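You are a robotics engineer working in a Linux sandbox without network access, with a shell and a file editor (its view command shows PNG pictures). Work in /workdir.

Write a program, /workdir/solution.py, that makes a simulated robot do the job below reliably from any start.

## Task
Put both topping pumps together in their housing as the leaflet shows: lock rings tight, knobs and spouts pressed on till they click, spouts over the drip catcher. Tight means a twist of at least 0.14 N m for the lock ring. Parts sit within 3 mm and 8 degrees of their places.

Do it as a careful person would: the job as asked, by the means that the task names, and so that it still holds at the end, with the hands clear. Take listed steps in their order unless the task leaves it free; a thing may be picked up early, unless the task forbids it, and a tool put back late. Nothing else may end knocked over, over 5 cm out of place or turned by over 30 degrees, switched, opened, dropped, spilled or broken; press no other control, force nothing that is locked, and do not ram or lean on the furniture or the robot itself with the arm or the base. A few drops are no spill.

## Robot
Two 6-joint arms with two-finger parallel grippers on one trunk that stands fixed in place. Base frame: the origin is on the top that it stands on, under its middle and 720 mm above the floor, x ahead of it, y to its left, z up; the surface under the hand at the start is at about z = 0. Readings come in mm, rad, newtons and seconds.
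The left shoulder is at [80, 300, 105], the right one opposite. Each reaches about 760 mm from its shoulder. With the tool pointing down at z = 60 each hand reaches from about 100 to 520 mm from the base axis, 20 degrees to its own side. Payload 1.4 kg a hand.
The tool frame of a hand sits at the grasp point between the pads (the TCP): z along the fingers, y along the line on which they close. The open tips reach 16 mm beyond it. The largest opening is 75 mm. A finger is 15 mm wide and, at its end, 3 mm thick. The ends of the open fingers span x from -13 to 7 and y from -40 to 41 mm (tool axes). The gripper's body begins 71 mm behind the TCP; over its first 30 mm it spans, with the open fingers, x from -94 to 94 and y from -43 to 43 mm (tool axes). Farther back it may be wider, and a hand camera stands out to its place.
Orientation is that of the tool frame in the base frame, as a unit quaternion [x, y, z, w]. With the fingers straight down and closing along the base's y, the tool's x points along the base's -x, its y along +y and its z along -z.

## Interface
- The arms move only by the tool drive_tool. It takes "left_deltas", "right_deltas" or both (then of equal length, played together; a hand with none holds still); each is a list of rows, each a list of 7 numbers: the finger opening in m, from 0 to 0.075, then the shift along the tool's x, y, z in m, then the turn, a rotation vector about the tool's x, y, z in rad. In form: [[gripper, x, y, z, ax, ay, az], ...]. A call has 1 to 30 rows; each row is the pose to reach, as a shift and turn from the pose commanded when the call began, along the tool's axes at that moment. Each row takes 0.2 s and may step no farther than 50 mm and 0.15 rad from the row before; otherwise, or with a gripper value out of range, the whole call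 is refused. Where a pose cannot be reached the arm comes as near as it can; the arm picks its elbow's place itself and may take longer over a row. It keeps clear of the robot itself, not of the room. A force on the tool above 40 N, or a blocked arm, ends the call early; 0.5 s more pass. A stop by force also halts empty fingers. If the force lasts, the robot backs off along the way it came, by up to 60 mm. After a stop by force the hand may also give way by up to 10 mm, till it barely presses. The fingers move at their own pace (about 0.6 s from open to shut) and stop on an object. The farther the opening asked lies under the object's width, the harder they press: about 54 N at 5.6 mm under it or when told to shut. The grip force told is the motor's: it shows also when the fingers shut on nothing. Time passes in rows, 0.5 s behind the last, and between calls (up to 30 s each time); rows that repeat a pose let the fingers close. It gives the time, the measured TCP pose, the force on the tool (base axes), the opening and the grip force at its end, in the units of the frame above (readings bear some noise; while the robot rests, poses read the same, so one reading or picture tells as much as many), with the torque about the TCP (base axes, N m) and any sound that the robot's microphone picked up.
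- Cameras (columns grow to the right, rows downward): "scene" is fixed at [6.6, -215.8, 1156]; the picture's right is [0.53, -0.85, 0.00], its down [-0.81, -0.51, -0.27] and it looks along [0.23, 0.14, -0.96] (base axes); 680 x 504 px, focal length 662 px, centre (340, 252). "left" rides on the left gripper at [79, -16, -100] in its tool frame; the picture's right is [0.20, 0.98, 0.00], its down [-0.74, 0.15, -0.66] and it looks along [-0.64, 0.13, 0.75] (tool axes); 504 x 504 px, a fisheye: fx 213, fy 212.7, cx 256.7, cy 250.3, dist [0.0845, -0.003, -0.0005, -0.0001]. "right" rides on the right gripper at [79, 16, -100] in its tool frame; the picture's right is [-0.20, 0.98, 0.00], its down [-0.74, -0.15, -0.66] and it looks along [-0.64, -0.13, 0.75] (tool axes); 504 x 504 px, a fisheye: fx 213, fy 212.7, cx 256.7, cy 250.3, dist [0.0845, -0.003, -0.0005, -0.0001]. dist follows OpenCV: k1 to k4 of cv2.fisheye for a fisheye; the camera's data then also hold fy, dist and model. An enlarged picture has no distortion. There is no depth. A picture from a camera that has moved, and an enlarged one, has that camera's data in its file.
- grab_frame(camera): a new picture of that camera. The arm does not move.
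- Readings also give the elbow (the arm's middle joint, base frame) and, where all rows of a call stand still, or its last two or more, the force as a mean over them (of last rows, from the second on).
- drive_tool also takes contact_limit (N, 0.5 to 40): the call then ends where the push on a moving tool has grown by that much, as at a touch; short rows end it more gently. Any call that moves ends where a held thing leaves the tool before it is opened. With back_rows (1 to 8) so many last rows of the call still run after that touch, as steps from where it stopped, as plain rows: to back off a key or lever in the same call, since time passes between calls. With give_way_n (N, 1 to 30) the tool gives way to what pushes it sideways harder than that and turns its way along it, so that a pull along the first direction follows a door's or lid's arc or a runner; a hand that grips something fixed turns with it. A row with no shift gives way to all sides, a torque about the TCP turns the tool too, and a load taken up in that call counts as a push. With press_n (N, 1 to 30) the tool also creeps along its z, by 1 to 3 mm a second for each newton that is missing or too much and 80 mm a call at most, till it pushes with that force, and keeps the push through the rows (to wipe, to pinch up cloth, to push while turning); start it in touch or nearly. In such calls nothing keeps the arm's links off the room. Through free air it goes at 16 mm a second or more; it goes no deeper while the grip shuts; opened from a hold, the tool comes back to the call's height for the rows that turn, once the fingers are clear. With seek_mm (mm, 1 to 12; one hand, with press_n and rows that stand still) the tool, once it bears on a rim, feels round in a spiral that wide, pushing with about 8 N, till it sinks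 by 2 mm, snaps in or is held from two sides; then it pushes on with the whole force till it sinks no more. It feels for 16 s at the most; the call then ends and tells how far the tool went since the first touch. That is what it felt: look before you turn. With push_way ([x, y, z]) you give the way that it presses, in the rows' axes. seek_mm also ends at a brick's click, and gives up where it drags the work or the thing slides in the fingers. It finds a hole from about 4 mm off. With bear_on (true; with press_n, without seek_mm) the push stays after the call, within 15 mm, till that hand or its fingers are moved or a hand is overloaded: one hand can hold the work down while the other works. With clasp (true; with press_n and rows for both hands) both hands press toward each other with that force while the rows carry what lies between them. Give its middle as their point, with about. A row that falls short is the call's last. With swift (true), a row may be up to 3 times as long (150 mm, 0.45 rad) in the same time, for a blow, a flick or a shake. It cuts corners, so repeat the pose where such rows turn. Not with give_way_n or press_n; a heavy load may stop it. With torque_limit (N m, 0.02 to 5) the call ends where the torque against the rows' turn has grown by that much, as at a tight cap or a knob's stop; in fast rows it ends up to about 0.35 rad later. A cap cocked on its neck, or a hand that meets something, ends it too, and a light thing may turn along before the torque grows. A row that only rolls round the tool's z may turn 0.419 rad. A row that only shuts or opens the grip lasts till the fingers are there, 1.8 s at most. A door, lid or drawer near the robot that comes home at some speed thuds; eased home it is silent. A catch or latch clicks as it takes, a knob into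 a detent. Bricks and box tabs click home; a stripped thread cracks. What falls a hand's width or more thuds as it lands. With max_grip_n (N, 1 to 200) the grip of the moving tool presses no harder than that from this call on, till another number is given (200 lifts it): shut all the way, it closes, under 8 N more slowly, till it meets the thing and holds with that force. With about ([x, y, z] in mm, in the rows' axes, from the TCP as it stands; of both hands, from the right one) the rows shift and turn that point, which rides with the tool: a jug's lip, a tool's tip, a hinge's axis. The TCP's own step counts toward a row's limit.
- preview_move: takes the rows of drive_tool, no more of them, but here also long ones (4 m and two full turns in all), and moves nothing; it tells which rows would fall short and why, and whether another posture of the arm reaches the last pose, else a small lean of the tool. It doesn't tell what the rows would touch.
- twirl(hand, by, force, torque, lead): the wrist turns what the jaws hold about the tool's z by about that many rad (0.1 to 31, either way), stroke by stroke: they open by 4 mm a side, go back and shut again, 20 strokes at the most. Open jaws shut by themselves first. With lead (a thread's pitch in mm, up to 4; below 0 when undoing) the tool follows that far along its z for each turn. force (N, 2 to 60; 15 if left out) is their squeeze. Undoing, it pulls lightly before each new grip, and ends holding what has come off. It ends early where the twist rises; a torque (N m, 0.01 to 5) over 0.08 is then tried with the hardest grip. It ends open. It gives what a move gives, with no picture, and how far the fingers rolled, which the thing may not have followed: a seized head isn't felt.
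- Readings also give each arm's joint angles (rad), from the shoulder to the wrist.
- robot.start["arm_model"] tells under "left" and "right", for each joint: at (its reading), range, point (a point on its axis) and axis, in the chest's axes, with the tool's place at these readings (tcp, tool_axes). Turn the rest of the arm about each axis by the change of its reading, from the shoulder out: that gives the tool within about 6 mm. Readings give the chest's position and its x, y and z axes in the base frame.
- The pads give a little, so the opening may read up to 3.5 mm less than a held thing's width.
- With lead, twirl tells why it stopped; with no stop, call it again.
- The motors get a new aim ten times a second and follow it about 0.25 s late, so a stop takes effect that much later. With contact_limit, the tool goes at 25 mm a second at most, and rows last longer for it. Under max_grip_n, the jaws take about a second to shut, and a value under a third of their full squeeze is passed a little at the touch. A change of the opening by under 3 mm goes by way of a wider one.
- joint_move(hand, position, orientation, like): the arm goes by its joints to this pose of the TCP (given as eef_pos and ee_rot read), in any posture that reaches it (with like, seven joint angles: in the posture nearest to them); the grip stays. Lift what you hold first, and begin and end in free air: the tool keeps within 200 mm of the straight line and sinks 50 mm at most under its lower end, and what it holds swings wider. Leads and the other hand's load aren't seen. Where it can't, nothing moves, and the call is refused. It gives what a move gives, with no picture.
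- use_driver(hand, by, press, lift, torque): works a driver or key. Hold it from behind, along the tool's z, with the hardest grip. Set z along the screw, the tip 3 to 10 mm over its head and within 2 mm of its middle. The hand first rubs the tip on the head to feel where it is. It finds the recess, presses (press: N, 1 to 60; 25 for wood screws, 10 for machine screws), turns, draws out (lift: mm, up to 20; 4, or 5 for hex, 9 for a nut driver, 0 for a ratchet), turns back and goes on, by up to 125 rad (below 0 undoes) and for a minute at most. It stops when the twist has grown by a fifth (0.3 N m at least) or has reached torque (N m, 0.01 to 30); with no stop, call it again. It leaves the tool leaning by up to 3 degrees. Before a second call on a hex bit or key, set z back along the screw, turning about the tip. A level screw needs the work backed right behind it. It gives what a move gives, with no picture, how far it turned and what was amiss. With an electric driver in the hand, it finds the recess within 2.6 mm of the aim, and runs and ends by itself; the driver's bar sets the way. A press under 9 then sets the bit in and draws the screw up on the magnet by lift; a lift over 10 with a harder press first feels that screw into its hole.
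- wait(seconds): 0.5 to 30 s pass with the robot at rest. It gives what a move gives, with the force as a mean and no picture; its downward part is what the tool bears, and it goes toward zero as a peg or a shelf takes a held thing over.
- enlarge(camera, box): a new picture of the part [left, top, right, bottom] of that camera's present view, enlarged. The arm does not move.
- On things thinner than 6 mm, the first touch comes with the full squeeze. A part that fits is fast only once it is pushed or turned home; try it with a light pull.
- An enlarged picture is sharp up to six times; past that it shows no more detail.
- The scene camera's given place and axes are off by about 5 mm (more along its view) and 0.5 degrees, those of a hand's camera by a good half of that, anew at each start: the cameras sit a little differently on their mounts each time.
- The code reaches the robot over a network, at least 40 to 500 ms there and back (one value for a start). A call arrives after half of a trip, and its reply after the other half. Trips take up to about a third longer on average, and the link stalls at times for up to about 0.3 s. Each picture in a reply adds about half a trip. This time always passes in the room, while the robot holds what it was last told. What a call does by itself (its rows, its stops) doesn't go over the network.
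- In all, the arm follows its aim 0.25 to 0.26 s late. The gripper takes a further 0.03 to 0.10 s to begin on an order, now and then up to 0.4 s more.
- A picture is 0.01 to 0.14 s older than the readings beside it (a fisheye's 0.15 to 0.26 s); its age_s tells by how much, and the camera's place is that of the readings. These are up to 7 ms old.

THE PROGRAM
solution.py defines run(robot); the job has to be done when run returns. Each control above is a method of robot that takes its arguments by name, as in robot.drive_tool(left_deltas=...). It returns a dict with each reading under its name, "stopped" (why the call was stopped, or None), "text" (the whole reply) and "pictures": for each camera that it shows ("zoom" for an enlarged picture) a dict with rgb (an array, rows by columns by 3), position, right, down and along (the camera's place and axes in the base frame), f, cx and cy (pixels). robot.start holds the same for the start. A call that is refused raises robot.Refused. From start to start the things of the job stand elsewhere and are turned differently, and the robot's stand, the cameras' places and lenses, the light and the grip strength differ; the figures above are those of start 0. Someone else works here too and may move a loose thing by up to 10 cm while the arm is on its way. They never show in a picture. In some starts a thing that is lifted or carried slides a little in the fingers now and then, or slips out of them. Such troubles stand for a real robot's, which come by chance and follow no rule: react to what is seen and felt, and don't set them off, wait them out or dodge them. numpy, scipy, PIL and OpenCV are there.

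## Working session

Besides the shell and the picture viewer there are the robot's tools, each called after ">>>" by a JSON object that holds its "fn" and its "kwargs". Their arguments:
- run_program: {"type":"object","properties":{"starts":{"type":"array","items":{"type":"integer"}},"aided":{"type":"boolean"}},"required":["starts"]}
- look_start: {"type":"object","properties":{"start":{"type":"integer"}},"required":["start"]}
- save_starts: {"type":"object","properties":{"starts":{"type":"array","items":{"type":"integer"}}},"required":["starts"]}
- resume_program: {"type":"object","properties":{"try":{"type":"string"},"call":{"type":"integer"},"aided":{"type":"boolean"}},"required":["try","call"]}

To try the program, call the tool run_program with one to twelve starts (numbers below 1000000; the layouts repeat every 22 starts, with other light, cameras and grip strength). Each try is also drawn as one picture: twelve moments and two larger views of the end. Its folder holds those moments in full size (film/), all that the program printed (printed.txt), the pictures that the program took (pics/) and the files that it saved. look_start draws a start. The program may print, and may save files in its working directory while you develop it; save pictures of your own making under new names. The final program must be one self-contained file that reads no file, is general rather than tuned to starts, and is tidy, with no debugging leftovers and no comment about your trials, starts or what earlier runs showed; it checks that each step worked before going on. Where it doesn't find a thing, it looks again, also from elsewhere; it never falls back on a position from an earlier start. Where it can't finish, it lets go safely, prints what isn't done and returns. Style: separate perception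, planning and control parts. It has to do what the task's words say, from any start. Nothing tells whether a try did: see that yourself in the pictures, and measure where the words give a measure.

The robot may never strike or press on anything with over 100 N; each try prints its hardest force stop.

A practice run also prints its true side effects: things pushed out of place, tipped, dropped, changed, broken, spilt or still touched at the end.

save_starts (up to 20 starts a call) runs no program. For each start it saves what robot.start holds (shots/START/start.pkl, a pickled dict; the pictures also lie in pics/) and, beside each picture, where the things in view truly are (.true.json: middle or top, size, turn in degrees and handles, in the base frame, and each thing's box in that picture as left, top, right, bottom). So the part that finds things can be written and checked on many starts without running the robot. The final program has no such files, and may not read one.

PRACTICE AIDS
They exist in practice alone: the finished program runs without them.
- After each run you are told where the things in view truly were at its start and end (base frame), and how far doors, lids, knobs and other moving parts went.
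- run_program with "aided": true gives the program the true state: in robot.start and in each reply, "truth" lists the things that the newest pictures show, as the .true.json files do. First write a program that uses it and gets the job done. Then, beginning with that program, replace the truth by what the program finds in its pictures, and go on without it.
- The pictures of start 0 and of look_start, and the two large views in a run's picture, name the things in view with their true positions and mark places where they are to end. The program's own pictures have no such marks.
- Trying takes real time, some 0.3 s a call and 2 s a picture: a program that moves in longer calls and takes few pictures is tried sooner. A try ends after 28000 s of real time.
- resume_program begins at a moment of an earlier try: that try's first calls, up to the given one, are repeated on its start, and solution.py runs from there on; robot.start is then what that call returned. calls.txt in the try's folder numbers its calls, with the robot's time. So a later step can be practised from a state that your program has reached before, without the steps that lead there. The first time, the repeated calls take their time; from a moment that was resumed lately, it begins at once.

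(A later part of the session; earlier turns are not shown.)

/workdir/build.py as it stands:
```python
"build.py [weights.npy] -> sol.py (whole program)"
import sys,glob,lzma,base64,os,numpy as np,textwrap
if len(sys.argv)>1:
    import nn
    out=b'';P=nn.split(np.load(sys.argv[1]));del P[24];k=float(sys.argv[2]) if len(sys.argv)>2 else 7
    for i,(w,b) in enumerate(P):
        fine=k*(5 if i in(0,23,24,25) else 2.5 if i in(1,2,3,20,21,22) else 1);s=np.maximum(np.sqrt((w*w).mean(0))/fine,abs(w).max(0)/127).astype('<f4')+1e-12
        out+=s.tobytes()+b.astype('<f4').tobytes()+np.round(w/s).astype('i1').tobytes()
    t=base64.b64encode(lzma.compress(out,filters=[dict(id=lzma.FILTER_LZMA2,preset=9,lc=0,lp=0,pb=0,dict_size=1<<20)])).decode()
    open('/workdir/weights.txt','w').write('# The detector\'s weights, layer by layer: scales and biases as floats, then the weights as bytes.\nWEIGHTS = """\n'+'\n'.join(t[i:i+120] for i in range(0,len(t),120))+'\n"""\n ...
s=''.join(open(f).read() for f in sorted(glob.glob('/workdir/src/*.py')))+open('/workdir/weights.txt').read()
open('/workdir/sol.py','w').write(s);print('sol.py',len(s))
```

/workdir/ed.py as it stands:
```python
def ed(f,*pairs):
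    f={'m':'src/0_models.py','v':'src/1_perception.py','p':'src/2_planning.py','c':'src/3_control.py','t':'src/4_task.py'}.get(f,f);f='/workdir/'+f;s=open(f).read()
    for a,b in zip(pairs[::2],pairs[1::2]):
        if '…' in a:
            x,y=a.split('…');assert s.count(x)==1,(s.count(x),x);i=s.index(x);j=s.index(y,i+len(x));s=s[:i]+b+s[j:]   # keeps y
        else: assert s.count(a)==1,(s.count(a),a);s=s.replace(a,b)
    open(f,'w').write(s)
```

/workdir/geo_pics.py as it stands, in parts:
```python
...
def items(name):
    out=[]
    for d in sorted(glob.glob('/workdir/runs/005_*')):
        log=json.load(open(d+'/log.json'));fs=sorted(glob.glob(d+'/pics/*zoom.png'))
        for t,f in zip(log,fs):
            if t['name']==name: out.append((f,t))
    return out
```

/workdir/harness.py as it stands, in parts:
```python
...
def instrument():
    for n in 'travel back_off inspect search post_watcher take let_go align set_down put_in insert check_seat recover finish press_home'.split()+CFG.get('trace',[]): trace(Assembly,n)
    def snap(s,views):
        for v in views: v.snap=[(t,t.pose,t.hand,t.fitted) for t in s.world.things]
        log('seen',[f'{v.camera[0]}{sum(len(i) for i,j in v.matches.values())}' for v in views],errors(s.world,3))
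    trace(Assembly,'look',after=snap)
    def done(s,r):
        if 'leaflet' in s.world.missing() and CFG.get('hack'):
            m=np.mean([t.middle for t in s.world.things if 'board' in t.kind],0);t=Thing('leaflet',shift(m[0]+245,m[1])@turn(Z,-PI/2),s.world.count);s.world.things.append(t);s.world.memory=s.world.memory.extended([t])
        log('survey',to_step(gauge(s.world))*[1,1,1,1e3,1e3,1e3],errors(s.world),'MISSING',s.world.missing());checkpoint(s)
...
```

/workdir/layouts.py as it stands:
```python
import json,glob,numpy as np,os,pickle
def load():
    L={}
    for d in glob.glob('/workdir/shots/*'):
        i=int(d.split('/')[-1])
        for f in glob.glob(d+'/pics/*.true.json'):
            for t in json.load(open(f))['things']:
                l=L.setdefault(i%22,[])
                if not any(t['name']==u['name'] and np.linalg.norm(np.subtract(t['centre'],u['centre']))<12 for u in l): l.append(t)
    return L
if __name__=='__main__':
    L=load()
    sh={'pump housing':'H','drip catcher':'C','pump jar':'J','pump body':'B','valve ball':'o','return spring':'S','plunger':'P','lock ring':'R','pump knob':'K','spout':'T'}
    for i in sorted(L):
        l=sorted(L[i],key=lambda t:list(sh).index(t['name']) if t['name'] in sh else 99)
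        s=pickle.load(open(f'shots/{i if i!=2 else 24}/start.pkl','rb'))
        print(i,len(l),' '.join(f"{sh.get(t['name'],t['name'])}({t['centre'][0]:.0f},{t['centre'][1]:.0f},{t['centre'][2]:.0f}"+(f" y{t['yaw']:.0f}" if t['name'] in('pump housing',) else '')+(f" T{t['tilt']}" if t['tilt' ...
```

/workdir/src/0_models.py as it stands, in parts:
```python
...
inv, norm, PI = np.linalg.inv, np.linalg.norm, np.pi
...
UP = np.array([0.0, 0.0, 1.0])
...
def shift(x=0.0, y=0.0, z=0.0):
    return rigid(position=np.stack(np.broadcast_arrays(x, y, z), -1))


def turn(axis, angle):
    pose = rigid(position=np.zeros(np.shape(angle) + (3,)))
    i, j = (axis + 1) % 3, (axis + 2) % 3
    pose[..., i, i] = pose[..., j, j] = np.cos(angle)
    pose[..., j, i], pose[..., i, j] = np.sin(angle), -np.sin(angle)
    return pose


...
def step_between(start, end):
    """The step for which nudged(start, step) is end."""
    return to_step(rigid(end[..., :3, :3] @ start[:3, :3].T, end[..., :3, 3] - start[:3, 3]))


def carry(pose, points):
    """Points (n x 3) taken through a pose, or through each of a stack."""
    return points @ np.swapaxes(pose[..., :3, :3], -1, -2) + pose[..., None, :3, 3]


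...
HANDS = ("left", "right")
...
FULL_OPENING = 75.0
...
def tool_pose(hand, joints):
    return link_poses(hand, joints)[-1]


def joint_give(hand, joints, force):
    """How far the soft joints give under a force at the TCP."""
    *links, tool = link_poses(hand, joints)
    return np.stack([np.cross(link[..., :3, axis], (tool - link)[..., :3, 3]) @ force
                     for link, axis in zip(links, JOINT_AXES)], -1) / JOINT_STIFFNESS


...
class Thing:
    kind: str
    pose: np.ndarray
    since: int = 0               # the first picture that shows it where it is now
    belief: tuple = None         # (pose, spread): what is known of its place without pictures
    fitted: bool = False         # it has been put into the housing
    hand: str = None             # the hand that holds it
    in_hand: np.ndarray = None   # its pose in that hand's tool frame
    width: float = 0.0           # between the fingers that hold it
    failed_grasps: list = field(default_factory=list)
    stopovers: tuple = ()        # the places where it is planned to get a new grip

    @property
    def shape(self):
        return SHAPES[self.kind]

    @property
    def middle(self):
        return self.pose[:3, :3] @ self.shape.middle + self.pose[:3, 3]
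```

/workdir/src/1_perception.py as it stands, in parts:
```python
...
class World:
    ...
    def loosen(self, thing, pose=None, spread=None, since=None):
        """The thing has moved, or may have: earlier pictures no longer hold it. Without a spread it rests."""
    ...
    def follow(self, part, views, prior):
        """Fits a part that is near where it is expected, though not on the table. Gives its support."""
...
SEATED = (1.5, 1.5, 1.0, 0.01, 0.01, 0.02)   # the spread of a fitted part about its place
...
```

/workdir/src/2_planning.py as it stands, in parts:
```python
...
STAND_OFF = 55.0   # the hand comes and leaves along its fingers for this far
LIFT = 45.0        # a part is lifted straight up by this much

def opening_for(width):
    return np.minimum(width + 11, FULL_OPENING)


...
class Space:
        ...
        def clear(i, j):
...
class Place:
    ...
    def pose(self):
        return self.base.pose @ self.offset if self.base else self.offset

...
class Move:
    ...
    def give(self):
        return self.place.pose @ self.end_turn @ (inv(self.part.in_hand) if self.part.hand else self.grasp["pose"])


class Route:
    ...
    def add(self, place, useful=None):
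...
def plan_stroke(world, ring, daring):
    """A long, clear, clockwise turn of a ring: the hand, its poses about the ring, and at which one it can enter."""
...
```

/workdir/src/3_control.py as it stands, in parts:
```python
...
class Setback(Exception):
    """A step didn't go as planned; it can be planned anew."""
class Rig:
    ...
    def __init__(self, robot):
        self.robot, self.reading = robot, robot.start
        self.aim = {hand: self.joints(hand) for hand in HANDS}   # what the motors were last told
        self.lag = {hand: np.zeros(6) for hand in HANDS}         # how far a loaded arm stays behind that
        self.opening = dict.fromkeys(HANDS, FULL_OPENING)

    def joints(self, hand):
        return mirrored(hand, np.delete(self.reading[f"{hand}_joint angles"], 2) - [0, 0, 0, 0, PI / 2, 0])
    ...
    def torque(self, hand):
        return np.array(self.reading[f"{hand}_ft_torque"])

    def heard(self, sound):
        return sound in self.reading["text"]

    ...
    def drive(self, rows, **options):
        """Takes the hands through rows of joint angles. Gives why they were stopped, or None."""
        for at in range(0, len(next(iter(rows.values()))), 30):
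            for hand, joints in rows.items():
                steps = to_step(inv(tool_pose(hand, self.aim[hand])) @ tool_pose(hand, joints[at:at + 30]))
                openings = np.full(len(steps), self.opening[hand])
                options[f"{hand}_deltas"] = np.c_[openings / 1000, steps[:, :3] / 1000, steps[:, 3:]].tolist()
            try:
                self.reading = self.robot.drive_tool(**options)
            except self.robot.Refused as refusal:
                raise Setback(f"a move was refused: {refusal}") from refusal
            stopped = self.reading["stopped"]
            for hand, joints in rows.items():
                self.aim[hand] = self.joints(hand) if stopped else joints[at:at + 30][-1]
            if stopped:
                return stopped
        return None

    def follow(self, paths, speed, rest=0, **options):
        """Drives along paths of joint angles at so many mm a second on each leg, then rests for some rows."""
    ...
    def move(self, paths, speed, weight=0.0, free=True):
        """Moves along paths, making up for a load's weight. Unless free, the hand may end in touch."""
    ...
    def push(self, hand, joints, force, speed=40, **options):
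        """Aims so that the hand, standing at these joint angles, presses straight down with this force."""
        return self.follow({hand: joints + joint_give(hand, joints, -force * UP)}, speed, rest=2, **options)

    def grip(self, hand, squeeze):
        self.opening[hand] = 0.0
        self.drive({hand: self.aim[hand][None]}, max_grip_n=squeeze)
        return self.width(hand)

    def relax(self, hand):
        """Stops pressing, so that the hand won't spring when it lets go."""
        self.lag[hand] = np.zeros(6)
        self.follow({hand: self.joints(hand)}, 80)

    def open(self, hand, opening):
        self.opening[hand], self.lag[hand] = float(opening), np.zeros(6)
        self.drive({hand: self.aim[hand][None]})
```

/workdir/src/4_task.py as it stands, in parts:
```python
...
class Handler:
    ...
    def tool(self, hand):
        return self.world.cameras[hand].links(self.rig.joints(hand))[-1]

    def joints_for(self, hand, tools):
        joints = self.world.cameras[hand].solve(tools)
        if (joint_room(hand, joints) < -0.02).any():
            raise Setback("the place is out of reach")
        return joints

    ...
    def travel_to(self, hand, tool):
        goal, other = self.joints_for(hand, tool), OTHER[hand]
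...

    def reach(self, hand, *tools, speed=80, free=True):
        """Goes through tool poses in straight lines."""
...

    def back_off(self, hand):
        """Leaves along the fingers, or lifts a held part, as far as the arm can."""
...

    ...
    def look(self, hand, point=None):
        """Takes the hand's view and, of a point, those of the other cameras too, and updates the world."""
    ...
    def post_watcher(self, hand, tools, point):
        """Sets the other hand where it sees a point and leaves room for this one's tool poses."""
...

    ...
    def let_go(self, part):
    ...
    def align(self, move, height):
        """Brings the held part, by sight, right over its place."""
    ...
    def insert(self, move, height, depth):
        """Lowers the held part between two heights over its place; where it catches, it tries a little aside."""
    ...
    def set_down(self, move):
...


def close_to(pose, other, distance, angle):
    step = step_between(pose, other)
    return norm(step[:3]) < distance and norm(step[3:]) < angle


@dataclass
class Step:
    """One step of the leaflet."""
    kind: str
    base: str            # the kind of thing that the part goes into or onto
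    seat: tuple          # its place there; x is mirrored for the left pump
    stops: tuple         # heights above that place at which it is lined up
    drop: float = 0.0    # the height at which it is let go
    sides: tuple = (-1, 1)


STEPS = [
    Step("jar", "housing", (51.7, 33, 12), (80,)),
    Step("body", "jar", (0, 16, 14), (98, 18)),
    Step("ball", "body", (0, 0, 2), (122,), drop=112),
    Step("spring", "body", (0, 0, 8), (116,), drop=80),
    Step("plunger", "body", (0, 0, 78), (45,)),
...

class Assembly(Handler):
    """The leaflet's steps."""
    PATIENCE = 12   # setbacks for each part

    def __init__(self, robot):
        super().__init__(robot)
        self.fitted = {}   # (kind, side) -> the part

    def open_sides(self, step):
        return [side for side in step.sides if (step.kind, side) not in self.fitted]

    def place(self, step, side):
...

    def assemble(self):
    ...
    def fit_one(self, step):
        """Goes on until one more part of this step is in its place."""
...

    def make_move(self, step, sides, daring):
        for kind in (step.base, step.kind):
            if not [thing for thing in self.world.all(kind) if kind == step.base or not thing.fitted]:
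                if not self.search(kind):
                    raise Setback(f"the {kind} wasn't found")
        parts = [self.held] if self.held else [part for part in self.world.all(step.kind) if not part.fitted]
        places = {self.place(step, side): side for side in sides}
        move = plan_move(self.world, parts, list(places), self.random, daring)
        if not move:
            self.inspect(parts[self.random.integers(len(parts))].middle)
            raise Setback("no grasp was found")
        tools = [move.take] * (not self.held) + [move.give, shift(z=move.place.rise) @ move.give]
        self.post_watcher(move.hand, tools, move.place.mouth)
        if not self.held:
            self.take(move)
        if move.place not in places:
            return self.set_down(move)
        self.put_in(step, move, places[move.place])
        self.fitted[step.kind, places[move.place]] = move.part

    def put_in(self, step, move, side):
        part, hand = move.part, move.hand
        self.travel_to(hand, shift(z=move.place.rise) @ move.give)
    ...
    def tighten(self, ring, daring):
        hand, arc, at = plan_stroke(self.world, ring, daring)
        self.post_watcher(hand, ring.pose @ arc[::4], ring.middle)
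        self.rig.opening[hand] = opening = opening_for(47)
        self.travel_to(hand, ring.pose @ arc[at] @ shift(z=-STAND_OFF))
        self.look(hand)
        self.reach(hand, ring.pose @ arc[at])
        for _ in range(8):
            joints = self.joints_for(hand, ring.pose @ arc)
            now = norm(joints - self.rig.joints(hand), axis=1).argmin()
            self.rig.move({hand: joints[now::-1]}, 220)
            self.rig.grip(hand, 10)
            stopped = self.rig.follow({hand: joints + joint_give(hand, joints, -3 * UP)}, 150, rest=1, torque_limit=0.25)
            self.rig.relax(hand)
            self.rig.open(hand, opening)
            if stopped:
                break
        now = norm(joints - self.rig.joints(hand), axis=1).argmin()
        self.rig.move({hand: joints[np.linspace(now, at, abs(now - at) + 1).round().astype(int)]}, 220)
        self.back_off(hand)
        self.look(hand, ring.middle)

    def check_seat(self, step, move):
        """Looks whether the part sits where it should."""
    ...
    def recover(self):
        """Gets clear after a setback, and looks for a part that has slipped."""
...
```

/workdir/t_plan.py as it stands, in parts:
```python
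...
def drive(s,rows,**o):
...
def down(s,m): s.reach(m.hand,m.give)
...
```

```bash
cd /workdir; cat > e.py <<'E'
from ed import ed
ed('c','''        self.opening = dict.fromkeys(HANDS, FULL_OPENING)
''','''        self.opening = dict.fromkeys(HANDS, FULL_OPENING)
        self.sounds = []
''','''    def torque(self, hand):…    def mount''','''    def heard(self, *sounds):
        return any(sound in heard for heard in self.sounds for sound in sounds)

''','''            stopped = self.reading["stopped"]…            if stopped:''','''            stopped = self.reading["stopped"]
            self.sounds.append(str(self.reading.get("heard")))
            for hand, joints in rows.items():
                goal, short = joints[at:at + 30][-1], f"{hand} hand out of reach" in self.reading["text"]
                if short and not close_to(*tool_pose(hand, np.array([goal, self.joints(hand)])), 7, 0.06):
                    stopped = stopped or "the arm fell short"
                self.aim[hand] = self.joints(hand) if stopped else goal
''','''    def grip(self, hand, squeeze):''','''    def seek(self, hand, down):
        """Feels round for a hole under the held part; down is given in the tool's axes."""
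        self.drive({hand: self.aim[hand][None]}, press_n=5, seek_mm=5, push_way=down.tolist())
        self.aim[hand] = self.joints(hand)

    def grip(self, hand, squeeze):''')
ed('t','''def close_to(pose, other, distance, angle):…@dataclass
class Step''','')
ed('m','''def carry(pose, points):''','''def close_to(pose, other, distance, angle):
    step = step_between(pose, other)
    return norm(step[:3]) < distance and norm(step[3:]) < angle


def carry(pose, points):''','''    failed_grasps: list''','''    screwed: float = 0.0         # how far a ring has been turned on
    failed_grasps: list''')
ed('t','''    Step("ring", "body", (0, 0, 100.5), (70, 22), drop=6),…    Step("spout"''','''    Step("ring", "body", (0, 0, 108), (63, 14)),
    Step("brown knob", "plunger", (0, 0, 74), (18,), sides=(-1,), clicks=True),
    Step("red knob", "plunger", (0, 0, 74), (18,), sides=(1,), clicks=True),
''','(19,)),','(19,), clicks=True),','''    sides: tuple = (-1, 1)
''','''    sides: tuple = (-1, 1)
    clicks: bool = False
''','''                self.fit_one(step)…    def make_move''','''                self.persist(step.kind, self.make_move, step)
            for side in step.sides if step.kind == "ring" else ():
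                self.persist("ring", self.tighten, side)

    def persist(self, kind, action, subject):
        """Repeats an action, with ever less berth, until it tells that it is through."""
        spent, upset = 0, False
        while spent < self.PATIENCE:
            try:
                if upset:
                    self.recover()
                if action(subject, daring=min(spent // 2, 3)):
                    return
                spent, upset = spent + 0.5, False
            except Setback as setback:
                print(f"{kind}: {setback}")
                spent, upset = spent + 1, True
        raise Setback(f"too many setbacks with the {kind}")

''','''    def make_move(self, step, sides, daring):
''','''    def make_move(self, step, daring):
        """Brings one part of a step to its place, or nearer to it. Tells whether it is there."""
''','for side in sides}','for side in self.open_sides(step)}','''            return self.set_down(move)…    def put_in''','''            self.set_down(move)
            return False
        self.put_in(step, move, places[move.place])
        return True

''','''        if "knob" in step.kind or…    def check_seat''','''        self.rig.sounds.clear()
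        for height, depth in zip(stops, stops[1:] + [0 if step.drop or step.clicks else -1.5]):
            self.insert(move, height, depth)
        if step.clicks:
            self.press_home(move)
        self.let_go(part)
        self.check_seat(step, move)
        self.fitted[step.kind, side] = part

    def press_home(self, move):
        """Presses the held part down, ever harder, till it clicks."""
        hand = move.hand
        for force in (4, 7, 10, 14, 18, 23, 28, 0):
            if self.rig.heard("snap", "click"):
                return
            goal = shift(z=self.tool(hand)[Z, 3] - move.give[Z, 3]) @ move.give
            self.rig.push(hand, self.joints_for(hand, goal), force)
        move.part.failed_grasps.append(inv(move.part.in_hand))
        raise Setback("it didn't click")

    def tighten(self, side, daring):
        """Screws a ring on, stroke by stroke, till a fresh grip can't turn it any more."""
        ring = self.fitted["ring", side]
        if not (stroke := plan_stroke(self.world, ring, daring)):
            raise Setback("there is no room to turn it")
        hand, arc, entry = stroke
        self.post_watcher(hand, ring.pose @ arc[::4], ring.middle)
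        self.rig.opening[hand] = opening_for(RING_WIDTH)
        self.travel_to(hand, ring.pose @ arc[entry] @ shift(z=-STAND_OFF))
        self.look(hand)
        self.reach(hand, ring.pose @ arc[entry])
        joints, tight = self.joints_for(hand, ring.pose @ arc), False
        for _ in range(20):
            turned, resisted = self.stroke(hand, joints, 10 + 2 * max(0, ring.screwed - 1.1 * THREAD))
            ring.screwed += turned
            if resisted and turned < 0.5:
                if tight := ring.screwed > 0.7 * THREAD:
                    break
                ring.screwed = max(0, ring.screwed - self.stroke(hand, joints[::-1], 14)[0])
        self.swing(hand, joints, entry)
        self.back_off(hand)
        if not tight:
            raise Setback("it didn't get tight")
        self.world.loosen(ring, self.fitted["body", side].pose @ shift(z=102), SEATED)
        self.tight.add(side)
        return True

    def swing(self, hand, joints, goal):
        """Takes the open hand along an arc of postures to one of them."""
        now = norm(joints - self.rig.joints(hand), axis=1).argmin()
        self.rig.move({hand: joints[np.linspace(now, goal, abs(now - goal) + 1).round().astype(int)]}, 240)

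    def stroke(self, hand, joints, squeeze):
        """Turns a ring along an arc of postures. Gives how far it went, and whether the twist stopped it."""
        self.swing(hand, joints, 0)
        gripped_it, start, resisted = self.rig.grip(hand, squeeze) > RING_WIDTH - 6, self.tool(hand), None
        if gripped_it:
            resisted = self.rig.follow({hand: joints + joint_give(hand, joints, -3 * UP)}, 150, rest=1, torque_limit=TWIST)
        turned = np.arctan2(*(self.tool(hand) @ inv(start))[X, 1::-1])
        self.rig.relax(hand)
        self.rig.open(hand, opening_for(RING_WIDTH))
        if not gripped_it or resisted and "torque" not in resisted:
            raise Setback(resisted or "the fingers missed it")
        return (turned + 0.3) % (2 * PI) - 0.3, bool(resisted)

''','''        self.fitted = {}   # (kind, side) -> the part
''','''        self.fitted = {}     # (kind, side) -> the part
        self.tight = set()   # the sides whose rings are tight
''','''class Assembly(Handler):''','''THREAD = 4 * PI   # a ring turns this far till it is tight
TWIST = 0.22      # N m


class Assembly(Handler):''',''']


THREAD''',''']
THREAD''')
ed('p','opening_for(47)','opening_for(RING_WIDTH)','''LIFT = 45.0 ''','''RING_WIDTH = 47.0
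LIFT = 45.0 ''')
ed('harness.py','''    f=Assembly.fit_one…    av=World''','''    f=Assembly.persist
    def persist(s,kind,*a):
        if kind==CFG.get('until'): raise Stop
        return f(s,kind,*a)
    Assembly.persist=persist
    if 'steps' in CFG: STEPS[:]=[replace(s,sides=tuple(x for x in s.sides if x in CFG.get('sides',(-1,0,1)))) for s in STEPS if s.kind in CFG['steps']]
''','recover finish press_home','recover finish press_home stroke')
E
python3 e.py; grep -n "turned = np.arctan2" -B8 -A8 src/4_task.py | head -5
```

```text
406-        self.rig.move({hand: joints[np.linspace(now, goal, abs(now - goal) + 1).round().astype(int)]}, 240)
407-
408-    def stroke(self, hand, joints, squeeze):
409-        """Turns a ring along an arc of postures. Gives how far it went, and whether the twist stopped it."""
410-        self.swing(hand, joints, 0)
```

```bash
cd /workdir; cat > e.py <<'E'
from ed import ed
ed('t','''    def swing(self, hand, joints, goal):…    def check_seat''','''    def progress(self, hand, joints):
        """Which of these postures the hand has."""
        return norm(joints - self.rig.joints(hand), axis=1).argmin()

    def swing(self, hand, joints, goal):
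        """Takes the open hand along an arc of postures to one of them."""
        now = self.progress(hand, joints)
        self.rig.move({hand: joints[np.linspace(now, goal, abs(now - goal) + 1).round().astype(int)]}, 240)

    def stroke(self, hand, joints, squeeze):
        """Turns a ring along an arc of postures. Gives how far it went, and whether the twist stopped it."""
        self.swing(hand, joints, 0)
        stopped = "the fingers missed it"
        if abs(self.rig.grip(hand, squeeze) - RING_WIDTH) < 6:
            stopped = self.rig.follow({hand: joints + joint_give(hand, joints, -3 * UP)}, 150, rest=1, torque_limit=TWIST)
        self.rig.relax(hand)
        self.rig.open(hand, opening_for(RING_WIDTH))
        if stopped and "torque" not in stopped:
            raise Setback(stopped)
        return self.progress(hand, joints) * ARC_STEP, bool(stopped)

''')
ed('p','''    found, count = [], 48
''','''    found, count = [], round(2 * PI / ARC_STEP)
''','-np.arange(count) * 2 * PI / count) @ shift(z=9)','-np.arange(count) * ARC_STEP) @ shift(z=9)','''RING_WIDTH = 47.0
LIFT = 45.0        # a part is lifted straight up by this much
''','''LIFT = 45.0        # a part is lifted straight up by this much
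RING_WIDTH = 47.0
ARC_STEP = PI / 24
''')
E
python3 e.py; python3 build.py ema.npy
cat > x_ring.py <<'E'
from sol import *
import sol
def go(job,W,log):
    ins=Assembly.insert;rng=np.random.default_rng(3)
    def insert(s,move,height,depth):
        h=move.hand;rig=s.rig
        def z(): return round(s.tool(h)[Z,3]-move.give[Z,3],1)
        if move.part.kind=='ring' and move.place.base and move.place.base.kind=='body':
            for k in range(18):
                s.align(move,height)
                m=['seek','tilt','wobble'][k%3];r=[0,1.5,3][k//3%3];a=rng.uniform(0,7);off=r*np.array([np.cos(a),np.sin(a)])
                G=shift(*off)@move.give;c=move.place.pose[:3,3]+[*off,0]
                s.reach(h,shift(z=height)@G,shift(z=2)@G,speed=25,free=False);z0=z()
                def tilted(ang,t,d,dz): return shift(*c)@shift(z=dz)@turn(Z,ang)@shift(x=d)@turn(Y,t)@turn(Z,-ang)@shift(*-c)@G
                if z0>3.8:
                  try:
                    if m=='seek': rig.seek(h,-s.tool(h)[Z,:3])
                    elif m=='tilt':
                        b=rng.uniform(0,7)
                        s.reach(h,tilted(b,.1,3.5,11),tilted(b,.1,3.5,3),tilted(b,.1,-4,2),tilted(b,0,-3,0),tilted(b,0,0,-2),speed=25,free=False)
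                    else:
                        t=np.linspace(0,1,60);amp=np.interp(t,[0,.3,.8,1],[0,1,1,0])
                        T=np.array([tilted(b,.05*e,-4*e,dz) for b,e,dz in zip(t*4*PI,amp,3-5*t)])
                        rig.move({h:s.joints_for(h,T)},35,.2,False)
                  except Setback as e: log('EXC',e)
                z1=z();log('TRIAL',m,r,'z0',z0,'z1',z1,'xy',(s.tool(h)-move.give)[:2,3])
                s.reach(h,shift(z=height-z1)@s.tool(h));log('after lift',z(),'lag',rig.lag[h]*1e3)
                s.reach(h,shift(z=height)@move.give)
        if move.part.kind=='spout' and move.place.base and move.place.base.kind=='body':
            s.align(move,height);s.reach(h,shift(z=height)@move.give,shift(z=4)@move.give,speed=25,free=False);log('SPOUT z0',z())
            if z()>7: rig.seek(h,-s.tool(h)[Z,:3]);log('SPOUT z1',z(),(s.tool(h)-move.give)[:2,3])
            if z()<7: return
        return ins(s,move,height,depth)
    Assembly.insert=insert
    try: job.assemble()
    except Setback as e: log('FAILED',e)
    if 1 in job.tight:
        for tw in (.35,.55,.9):
            sol.TWIST=tw;job.fitted['ring',1].screwed=1.1*THREAD+20;job.tighten(1,0)
E
echo '{"hack":1,"patience":5,"extra":"x_ring","steps":["jar","body","spring","plunger","ring","spout","catcher"],"sides":[0,1]}' > cfg.json; python3 layouts.py | cut -c1-250 | head -30
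```

```text
sol.py 492481
0 16 H(303,-25,41 y-90) C(252,-493,10) J(433,378,55 T5) J(418,-366,58) B(371,237,65) B(387,-208,65) o(266,233,16) o(512,-180,8) S(464,7,35) S(92,26,35) P(280,187,50) P(282,-207,50) R(70,130,9) R(181,-359,14 T12) K(453,70,13) T(184,233,9 T78) | [398. 
1 17 H(303,-125,41 y-90) C(468,-621,10) J(470,224,58) J(441,-456,58) B(462,37,65) B(408,-324,64 T7) o(132,-314,8) S(88,-77,35) S(355,-540,35) P(242,108,50) P(70,-414,42) R(140,92,9) R(179,-555,9) K(317,206,22 T4) K(42,-168,13) T(302,314,8 T96) T(138,
2 16 H(303,175,41 y-90) C(385,-253,10) J(380,571,55 T5) J(406,-132,58) B(413,372,65) B(413,-22,65) o(105,484,8) o(245,-173,16) S(503,573,35) S(471,79,11 T90) P(134,363,42) P(147,306,42) R(294,321,17) K(116,588,13) K(211,-6,21) T(311,545,8 T96) | [188
3 16 H(253,-175,41 y-90) C(185,-627,10) J(316,143,58) J(363,-472,58) B(363,22,65) B(363,-372,65) o(311,241,8) o(375,-558,8) S(115,-58,35) S(403,-619,35) P(396,-157,42) P(250,-365,50) R(403,-62,13 T11) R(-13,-153,9) K(213,-38,21) T(161,179,11 T98) | [
4 16 H(325,-212,41 y-94) C(364,-765,10) J(384,79,58) J(583,-566,50) B(413,-28,65) B(413,-422,65) o(66,-161,8) S(350,169,35) S(242,-398,43) P(84,-48,42) P(374,-485,50) R(90,54,9) R(375,-665,9) K(402,176,13) K(475,-342,13) T(200,76,17 T126) | [398. 297
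5 17 H(305,-206,41 y89) C(391,-673,10) J(420,149,56 T6) J(413,-522,58) B(458,-193,57) B(413,-422,65) o(136,121,8) o(143,-297,8) S(182,171,35) S(393,-332,35) P(127,54,42) P(287,-524,50) R(279,1,17) R(324,-350,15 T15) K(374,-4,21) K(143,-484,13) T(278,
6 16 H(303,-225,41 y-90) C(222,-738,10) J(413,72,58) J(474,-551,58) B(413,-28,65) B(413,-422,65) o(304,-13,16) o(341,-557,16) S(145,-102,35) S(350,-617,35) P(93,-27,42) P(145,-381,42) R(347,189,9) R(259,-459,17) K(454,-178,13) T(221,59,14 T90) | [396
7 16 H(287,184,41 y93) C(516,-274,10) J(334,592,50) J(518,-116,55 T5) B(270,355,65) B(387,-27,65) o(524,529,8) o(434,243,8) S(375,491,43) S(247,39,43) P(99,191,42) P(189,-229,42) R(116,470,9) R(349,-150,17) K(230,580,13 T180) T(195,603,8 T96) | [394.
8 16 H(319,-223,41 y-10) C(322,-735,10) J(497,101,56 T17) J(496,-542,56 T6) B(381,-22,65) B(413,-422,65) o(145,135,8) o(6,-463,8) S(264,184,35) S(105,-88,35) P(514,-73,36 T49) P(69,-638,42) R(330,182,9) R(180,-486,14 T12) K(298,-42,21) T(255,91,16 T9
9 16 H(303,-225,41 y-90) C(278,-652,10) J(413,72,58) J(413,-522,58) B(346,190,57) B(373,-413,65) o(442,-130,8) o(158,-378,8) S(243,82,43) S(18,-465,35) P(465,204,42) P(485,-619,42) R(384,-12,17) R(59,-125,9) K(532,108,13) T(133,-75,8 T96) | [397. 297
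10 17 H(322,75,41 y-90) C(324,-409,10) J(450,396,58) J(522,-277,55 T6) B(421,264,65 T4) B(334,-129,65) o(307,473,8) o(189,-80,8) S(305,267,43) S(87,-55,35) P(224,466,42) P(479,-59,42) R(152,426,9) R(145,98,9) K(158,284,13) K(47,-167,13) T(280,379,16 
11 16 H(303,-125,41 y-90) C(317,-628,10) J(372,223,58) J(387,-460,58) B(517,261,57) B(542,-435,57) o(65,-99,8) o(144,-25,8) S(453,-122,35) S(384,-286,43) P(287,68,50) P(126,-290,9 T96) R(450,-43,9) R(448,-195,9) K(103,83,13) T(381,73,16 T96) | [399. 
12 17 H(179,-133,41 y-88) C(269,-582,10) J(361,239,57 T8) J(523,-484,54 T10) B(383,76,65) B(394,-328,65) o(556,227,8) o(408,-142,8) S(322,-149,35) S(163,150,11 T90) P(142,215,9 T96) P(441,-478,50) R(120,112,9) R(382,-435,17) K(324,-40,13) K(354,-214,
13 16 H(306,-66,41 y-96) C(140,-557,10) J(446,294,55 T13) J(401,-426,58) B(-17,140,57) B(363,-272,65) o(318,-211,16) S(90,46,35) S(299,-389,43) P(283,155,50) P(132,-65,42) R(343,91,17) R(245,-303,17) K(255,400,13) K(295,-466,13) T(251,307,12 T98) | [
14 18 H(298,70,41 y171) C(172,-400,10) J(233,494,50) J(531,-242,50) B(413,272,65) B(413,-122,65) o(149,210,8) o(450,148,8) S(447,46,35) S(145,71,35) P(295,304,50) P(455,-3,42) R(489,376,14 T14) R(296,-102,17) K(126,424,13) K(353,-266,21) T(246,336,16
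15 16 H(382,55,41 y-89) C(281,-330,10) J(372,464,56 T6) J(451,-229,58) B(254,281,65) B(413,-122,65) o(238,219,16) o(120,227,8) S(270,433,43) S(65,-132,35) P(229,110,42) P(124,-40,42) R(577,410,9) R(273,-204,17) K(452,192,13) T(165,467,9 T85) | [397. 
16 16 H(303,-225,41 y-90) C(400,-673,10) J(497,124,56 T7) J(517,-508,54 T6) B(513,-2,36 T55) B(393,-410,65) o(333,-558,16) S(145,59,35) S(52,-488,35) P(198,175,42) P(242,-629,42) R(314,191,9) R(124,-529,9) K(109,-4,13) K(234,-458,21) T(330,78,16 T96)
17 16 H(389,-39,41 y87) C(359,-503,10) J(471,353,56 T6) J(412,-323,58) B(427,173,65) B(413,-222,65) o(314,288,16) S(-12,242,35) S(61,-171,35) P(343,383,42) P(89,-83,42) R(236,0,9) R(296,-202,17) K(373,318,21) K(222,-556,13) T(217,357,13 T90) | [399. 
18 16 H(302,-232,41 y-90) C(386,-720,10) J(465,152,56 T16) J(507,-527,55 T6) B(453,-10,65) B(69,-595,26 T80) o(129,75,8) o(393,-450,16) S(456,-177,35) S(-8,-519,11 T90) P(333,114,50) P(156,-386,42) R(367,25,17) R(455,-234,9) K(438,-123,13) T(273,66,1
19 16 H(388,-228,41 y7) C(306,-726,10) J(413,72,58) J(386,-577,58) B(384,191,57) B(413,-422,65) o(85,-432,8) S(133,149,35) S(196,-230,35) P(209,-137,42) P(601,-553,42) R(250,197,9) R(33,-461,9) K(136,29,13 T180) K(158,-545,13) T(449,-36,18 T18) | [39
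20 16 H(303,25,41 y-90) C(247,-415,10) J(435,413,55 T6) J(495,-339,56 T7) B(413,222,65) B(424,-131,65) o(138,113,8) o(569,-244,8) S(209,421,35) S(467,13,35) P(362,315,50) P(23,-144,42) R(311,489,9) R(195,-119,14 T14) K(253,289,21) T(298,161,14 T98) |
21 16 H(317,169,41 y-89) C(375,-314,10) J(377,537,58 T8) J(452,-149,58) B(413,372,65) B(418,-27,65) o(119,88,8) o(62,180,8) S(451,270,11 T90) S(68,110,35) P(238,567,42) P(344,-113,50) R(129,521,9) R(260,-175,17) K(277,337,21) T(239,401,16 T96) | [396
```

>>> {"fn": "run_program", "kwargs": {"starts": [53,55,58,64], "aided": true}}

```text
start 53: the program ran to its end; ended at 819 s after 536 calls; force stops 0; side effects: none; picture: runs/016_start53/film.png
truly, at the start (base frame, mm): pump housing middle [303.0, -225.0, 41.0], turned -90.0 degrees; drip catcher middle [278.0, -652.0, 10.0], turned -175.0 degrees; pump jar middle [413.0, 72.0, 58.0], turned -90.0 degrees; pump body middle [346.0, 190.0, 57.0], turned -81.0 degrees; valve ball middle [442.0, -130.0, 8.0], turned -124.0 degrees; return spring middle [243.0, 82.0, 43.0], turned 0.0 degrees; plunger middle [465.0, 204.0, 42.0], turned -16.0 degrees; pump jar middle [413.0, -522.0, 58.0], turned -90.0 degrees; pump body middle [373.0, -413.0, 65.0], turned 11.0 degrees; valve ball middle [158.0, -378.0, 8.0], turned 162.0 degrees; return spring middle [18.0, -465.0, 35.0], turned 177.0 degrees; plunger middle [485.0, -619.0, 42.0], turned 166.0 degrees; lock ring middle [384.0, -12.0, 17.0], turned 71.0 degrees; pump knob middle [532.0, 108.0, 13.0], turned 9.0 degrees; spout middle [133.0, -75.0, 8.0], turned 168.0 degrees; lock ring middle [59.0, -125.0, 9.0], turned -128.0 degrees
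truly, at the end (base frame, mm): pump housing middle [303.0, -225.0, 41.0], turned -90.0 degrees; pump jar middle [413.0, 72.0, 58.0], turned -90.0 degrees; pump body middle [346.0, 190.0, 57.0], turned -81.0 degrees; valve ball middle [442.0, -130.0, 8.0], turned -124.0 degrees; plunger middle [465.0, 204.0, 42.0], turned -16.0 degrees; pump jar middle [336.0, -277.0, 62.0], turned -91.0 degrees; pump body middle [336.0, -277.0, 83.0], turned -91.0 degrees; valve ball middle [158.0, -378.0, 8.0], turned 162.0 degrees; return spring middle [18.0, -465.0, 35.0], turned 177.0 degrees; plunger middle [352.0, -278.0, 146.0], turned 91.0 degrees; lock ring middle [384.0, -12.0, 17.0], turned 70.0 degrees; pump knob middle [532.0, 108.0, 13.0], turned 9.0 degrees; spout middle [259.0, 265.0, 8.0], turned 92.0 degrees; lock ring middle [352.0, -277.0, 137.0], turned 170.0 degrees; pump knob middle [272.0, -414.0, 21.0], turned 0.0 degrees; spout middle [136.0, 56.0, 8.0], turned -68.0 degrees
spout: stopped in row 2 (left hand): the held thing left the tool; the commanded pose is now the measured one
spout: it didn't go in
spout: it didn't go in
spout: stopped in row 4 (right hand): the held thing left the tool; the commanded pose is now the measured one
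fitted 5 missing ['spout']

start 55: the program ran to its end; ended at 762 s after 569 calls; force stops 0; side effects: pump spout is still touched; picture: runs/016_start55/film.png
truly, at the start (base frame, mm): pump housing middle [303.0, -125.0, 41.0], turned -90.0 degrees; drip catcher middle [317.0, -628.0, 10.0], turned -130.0 degrees; pump jar middle [372.0, 223.0, 58.0], turned 20.0 degrees; pump body middle [517.0, 261.0, 57.0], turned -157.0 degrees; valve ball middle [65.0, -99.0, 8.0], turned -112.0 degrees; return spring middle [453.0, -122.0, 35.0], turned 106.0 degrees; plunger middle [287.0, 68.0, 50.0], turned -100.0 degrees; pump jar middle [387.0, -460.0, 58.0], turned -29.0 degrees; pump body middle [542.0, -435.0, 57.0], turned -159.0 degrees; valve ball middle [144.0, -25.0, 8.0], turned 63.0 degrees; return spring middle [384.0, -286.0, 43.0], turned -76.0 degrees; plunger middle [126.0, -290.0, 9.0], turned -84.0 degrees; lock ring middle [450.0, -43.0, 9.0], turned 21.0 degrees; pump knob middle [103.0, 83.0, 13.0], turned 84.0 degrees; spout middle [381.0, 73.0, 16.0], turned 173.0 degrees; lock ring middle [448.0, -195.0, 9.0], turned 179.0 degrees
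truly, at the end (base frame, mm): pump housing middle [303.0, -125.0, 41.0], turned -90.0 degrees; drip catcher middle [317.0, -628.0, 10.0], turned -130.0 degrees; pump jar middle [370.0, 222.0, 58.0], turned 19.0 degrees; pump body middle [334.0, -177.0, 83.0], turned -90.0 degrees; valve ball middle [65.0, -99.0, 8.0], turned -112.0 degrees; return spring middle [453.0, -122.0, 35.0], turned 106.0 degrees; plunger middle [350.0, -178.0, 146.0], turned -94.0 degrees; pump jar middle [335.0, -177.0, 62.0], turned 90.0 degrees; pump body middle [552.0, -493.0, 26.0], turned -117.0 degrees; valve ball middle [144.0, -25.0, 8.0], turned 63.0 degrees; plunger middle [126.0, -290.0, 9.0], turned -84.0 degrees; lock ring middle [350.0, -177.0, 137.0], turned 65.0 degrees; pump knob middle [103.0, 83.0, 13.0], turned 84.0 degrees; spout middle [297.0, 67.0, 54.0], turned 136.0 degrees; lock ring middle [448.0, -195.0, 9.0], turned 179.0 degrees; pump knob middle [139.0, -90.0, 13.0], turned -74.0 degrees
body: the body wasn't seen where it had been
spout: the fingers missed the spout
spout: the spout slid in the fingers
spout: it didn't go in
spout: it didn't go in
spout: it didn't go in
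sol.Setback: stopped in row 19 (right hand): the held thing left the tool; the commanded pose is now the measured one
fitted 5 missing []

start 58: the program ran to its end; ended at 1017 s after 681 calls; force stops 0; side effects: none; picture: runs/016_start58/film.png
truly, at the start (base frame, mm): pump housing middle [298.0, 70.0, 41.0], turned 171.0 degrees; drip catcher middle [172.0, -400.0, 10.0], turned -179.0 degrees; pump jar middle [233.0, 494.0, 50.0], turned 64.0 degrees; pump body middle [413.0, 272.0, 65.0], turned -90.0 degrees; valve ball middle [149.0, 210.0, 8.0], turned 42.0 degrees; return spring middle [447.0, 46.0, 35.0], turned -122.0 degrees; plunger middle [295.0, 304.0, 50.0], turned 5.0 degrees; pump jar middle [531.0, -242.0, 50.0], turned 151.0 degrees; pump body middle [413.0, -122.0, 65.0], turned -90.0 degrees; valve ball middle [450.0, 148.0, 8.0], turned 81.0 degrees; return spring middle [145.0, 71.0, 35.0], turned 24.0 degrees; plunger middle [455.0, -3.0, 42.0], turned -147.0 degrees; lock ring middle [489.0, 376.0, 14.0], turned 69.0 degrees; pump knob middle [126.0, 424.0, 13.0], turned -135.0 degrees; spout middle [246.0, 336.0, 16.0], turned 165.0 degrees; lock ring middle [296.0, -102.0, 17.0], turned 90.0 degrees
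truly, at the end (base frame, mm): pump housing middle [298.0, 70.0, 41.0], turned 171.0 degrees; drip catcher middle [193.0, -390.0, 10.0], turned -171.0 degrees; pump jar middle [233.0, 494.0, 50.0], turned 64.0 degrees; pump body middle [241.0, 46.0, 83.0], turned 171.0 degrees; valve ball middle [149.0, 210.0, 8.0], turned 42.0 degrees; return spring middle [447.0, 46.0, 35.0], turned -122.0 degrees; plunger middle [239.0, 30.0, 146.0], turned -67.0 degrees; pump jar middle [241.0, 46.0, 62.0], turned 171.0 degrees; pump body middle [413.0, -122.0, 65.0], turned -90.0 degrees; valve ball middle [450.0, 148.0, 8.0], turned 81.0 degrees; plunger middle [455.0, -3.0, 42.0], turned -147.0 degrees; lock ring middle [239.0, 30.0, 137.0], turned 22.0 degrees; pump knob middle [126.0, 424.0, 13.0], turned -135.0 degrees; spout middle [246.0, 336.0, 16.0], turned 165.0 degrees; lock ring middle [296.0, -102.0, 17.0], turned 90.0 degrees; pump knob middle [353.0, -266.0, 21.0], turned 102.0 degrees
ring: the ring slid in the fingers
spout: the fingers missed the spout
spout: the spout doesn't lie as planned
spout: the fingers missed the spout
catcher: stopped in row 5 (right hand): the held thing left the tool; the commanded pose is now the measured one
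catcher: the catcher wasn't seen where it had been
catcher: the fingers missed the catcher
catcher: the fingers missed the catcher
catcher: the fingers missed the catcher
fitted 6 missing []

start 64: the program ran to its end; ended at 680 s after 422 calls; force stops 0; side effects: none; picture: runs/016_start64/film.png
truly, at the start (base frame, mm): pump housing middle [303.0, 25.0, 41.0], turned -90.0 degrees; drip catcher middle [247.0, -415.0, 10.0], turned 20.0 degrees; pump jar middle [435.0, 413.0, 55.0], turned -57.0 degrees; pump body middle [413.0, 222.0, 65.0], turned -90.0 degrees; valve ball middle [138.0, 113.0, 8.0], turned -94.0 degrees; return spring middle [209.0, 421.0, 35.0], turned 92.0 degrees; plunger middle [362.0, 315.0, 50.0], turned -1.0 degrees; pump jar middle [495.0, -339.0, 56.0], turned -117.0 degrees; pump body middle [424.0, -131.0, 65.0], turned 104.0 degrees; valve ball middle [569.0, -244.0, 8.0], turned 73.0 degrees; return spring middle [467.0, 13.0, 35.0], turned 123.0 degrees; plunger middle [23.0, -144.0, 42.0], turned 29.0 degrees; lock ring middle [311.0, 489.0, 9.0], turned 19.0 degrees; pump knob middle [253.0, 289.0, 21.0], turned 21.0 degrees; spout middle [298.0, 161.0, 14.0], turned -98.0 degrees; lock ring middle [195.0, -119.0, 14.0], turned -158.0 degrees
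truly, at the end (base frame, mm): pump housing middle [303.0, 25.0, 41.0], turned -90.0 degrees; drip catcher middle [247.0, -415.0, 10.0], turned 20.0 degrees; pump jar middle [507.0, 454.0, 50.0], turned -61.0 degrees; pump body middle [334.0, -26.0, 83.0], turned -90.0 degrees; valve ball middle [138.0, 113.0, 8.0], turned -94.0 degrees; plunger middle [350.0, -25.0, 146.0], turned -165.0 degrees; pump jar middle [335.0, -26.0, 62.0], turned -90.0 degrees; pump body middle [424.0, -131.0, 65.0], turned 104.0 degrees; valve ball middle [569.0, -244.0, 8.0], turned 73.0 degrees; return spring middle [467.0, 13.0, 35.0], turned 123.0 degrees; plunger middle [23.0, -144.0, 42.0], turned 29.0 degrees; spout middle [298.0, 161.0, 14.0], turned -98.0 degrees; lock ring middle [350.0, -25.0, 137.0], turned -149.0 degrees; pump knob middle [323.0, -175.0, 21.0], turned -25.0 degrees; spout middle [155.0, -271.0, 8.0], turned 61.0 degrees
ring: the ring slid in the fingers
ring: stopped in row 17 (right hand): the held thing left the tool; the commanded pose is now the measured one
ring: stopped in row 22 (right hand): the held thing left the tool; the commanded pose is now the measured one
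ring: stopped in row 30 (right hand): the held thing left the tool; the commanded pose is now the measured one
ring: stopped in row 21 (right hand): the held thing left the tool; the commanded pose is now the measured one
ring: stopped in row 18 (right hand): the held thing left the tool; the commanded pose is now the measured one
fitted 5 missing ['red knob']
```

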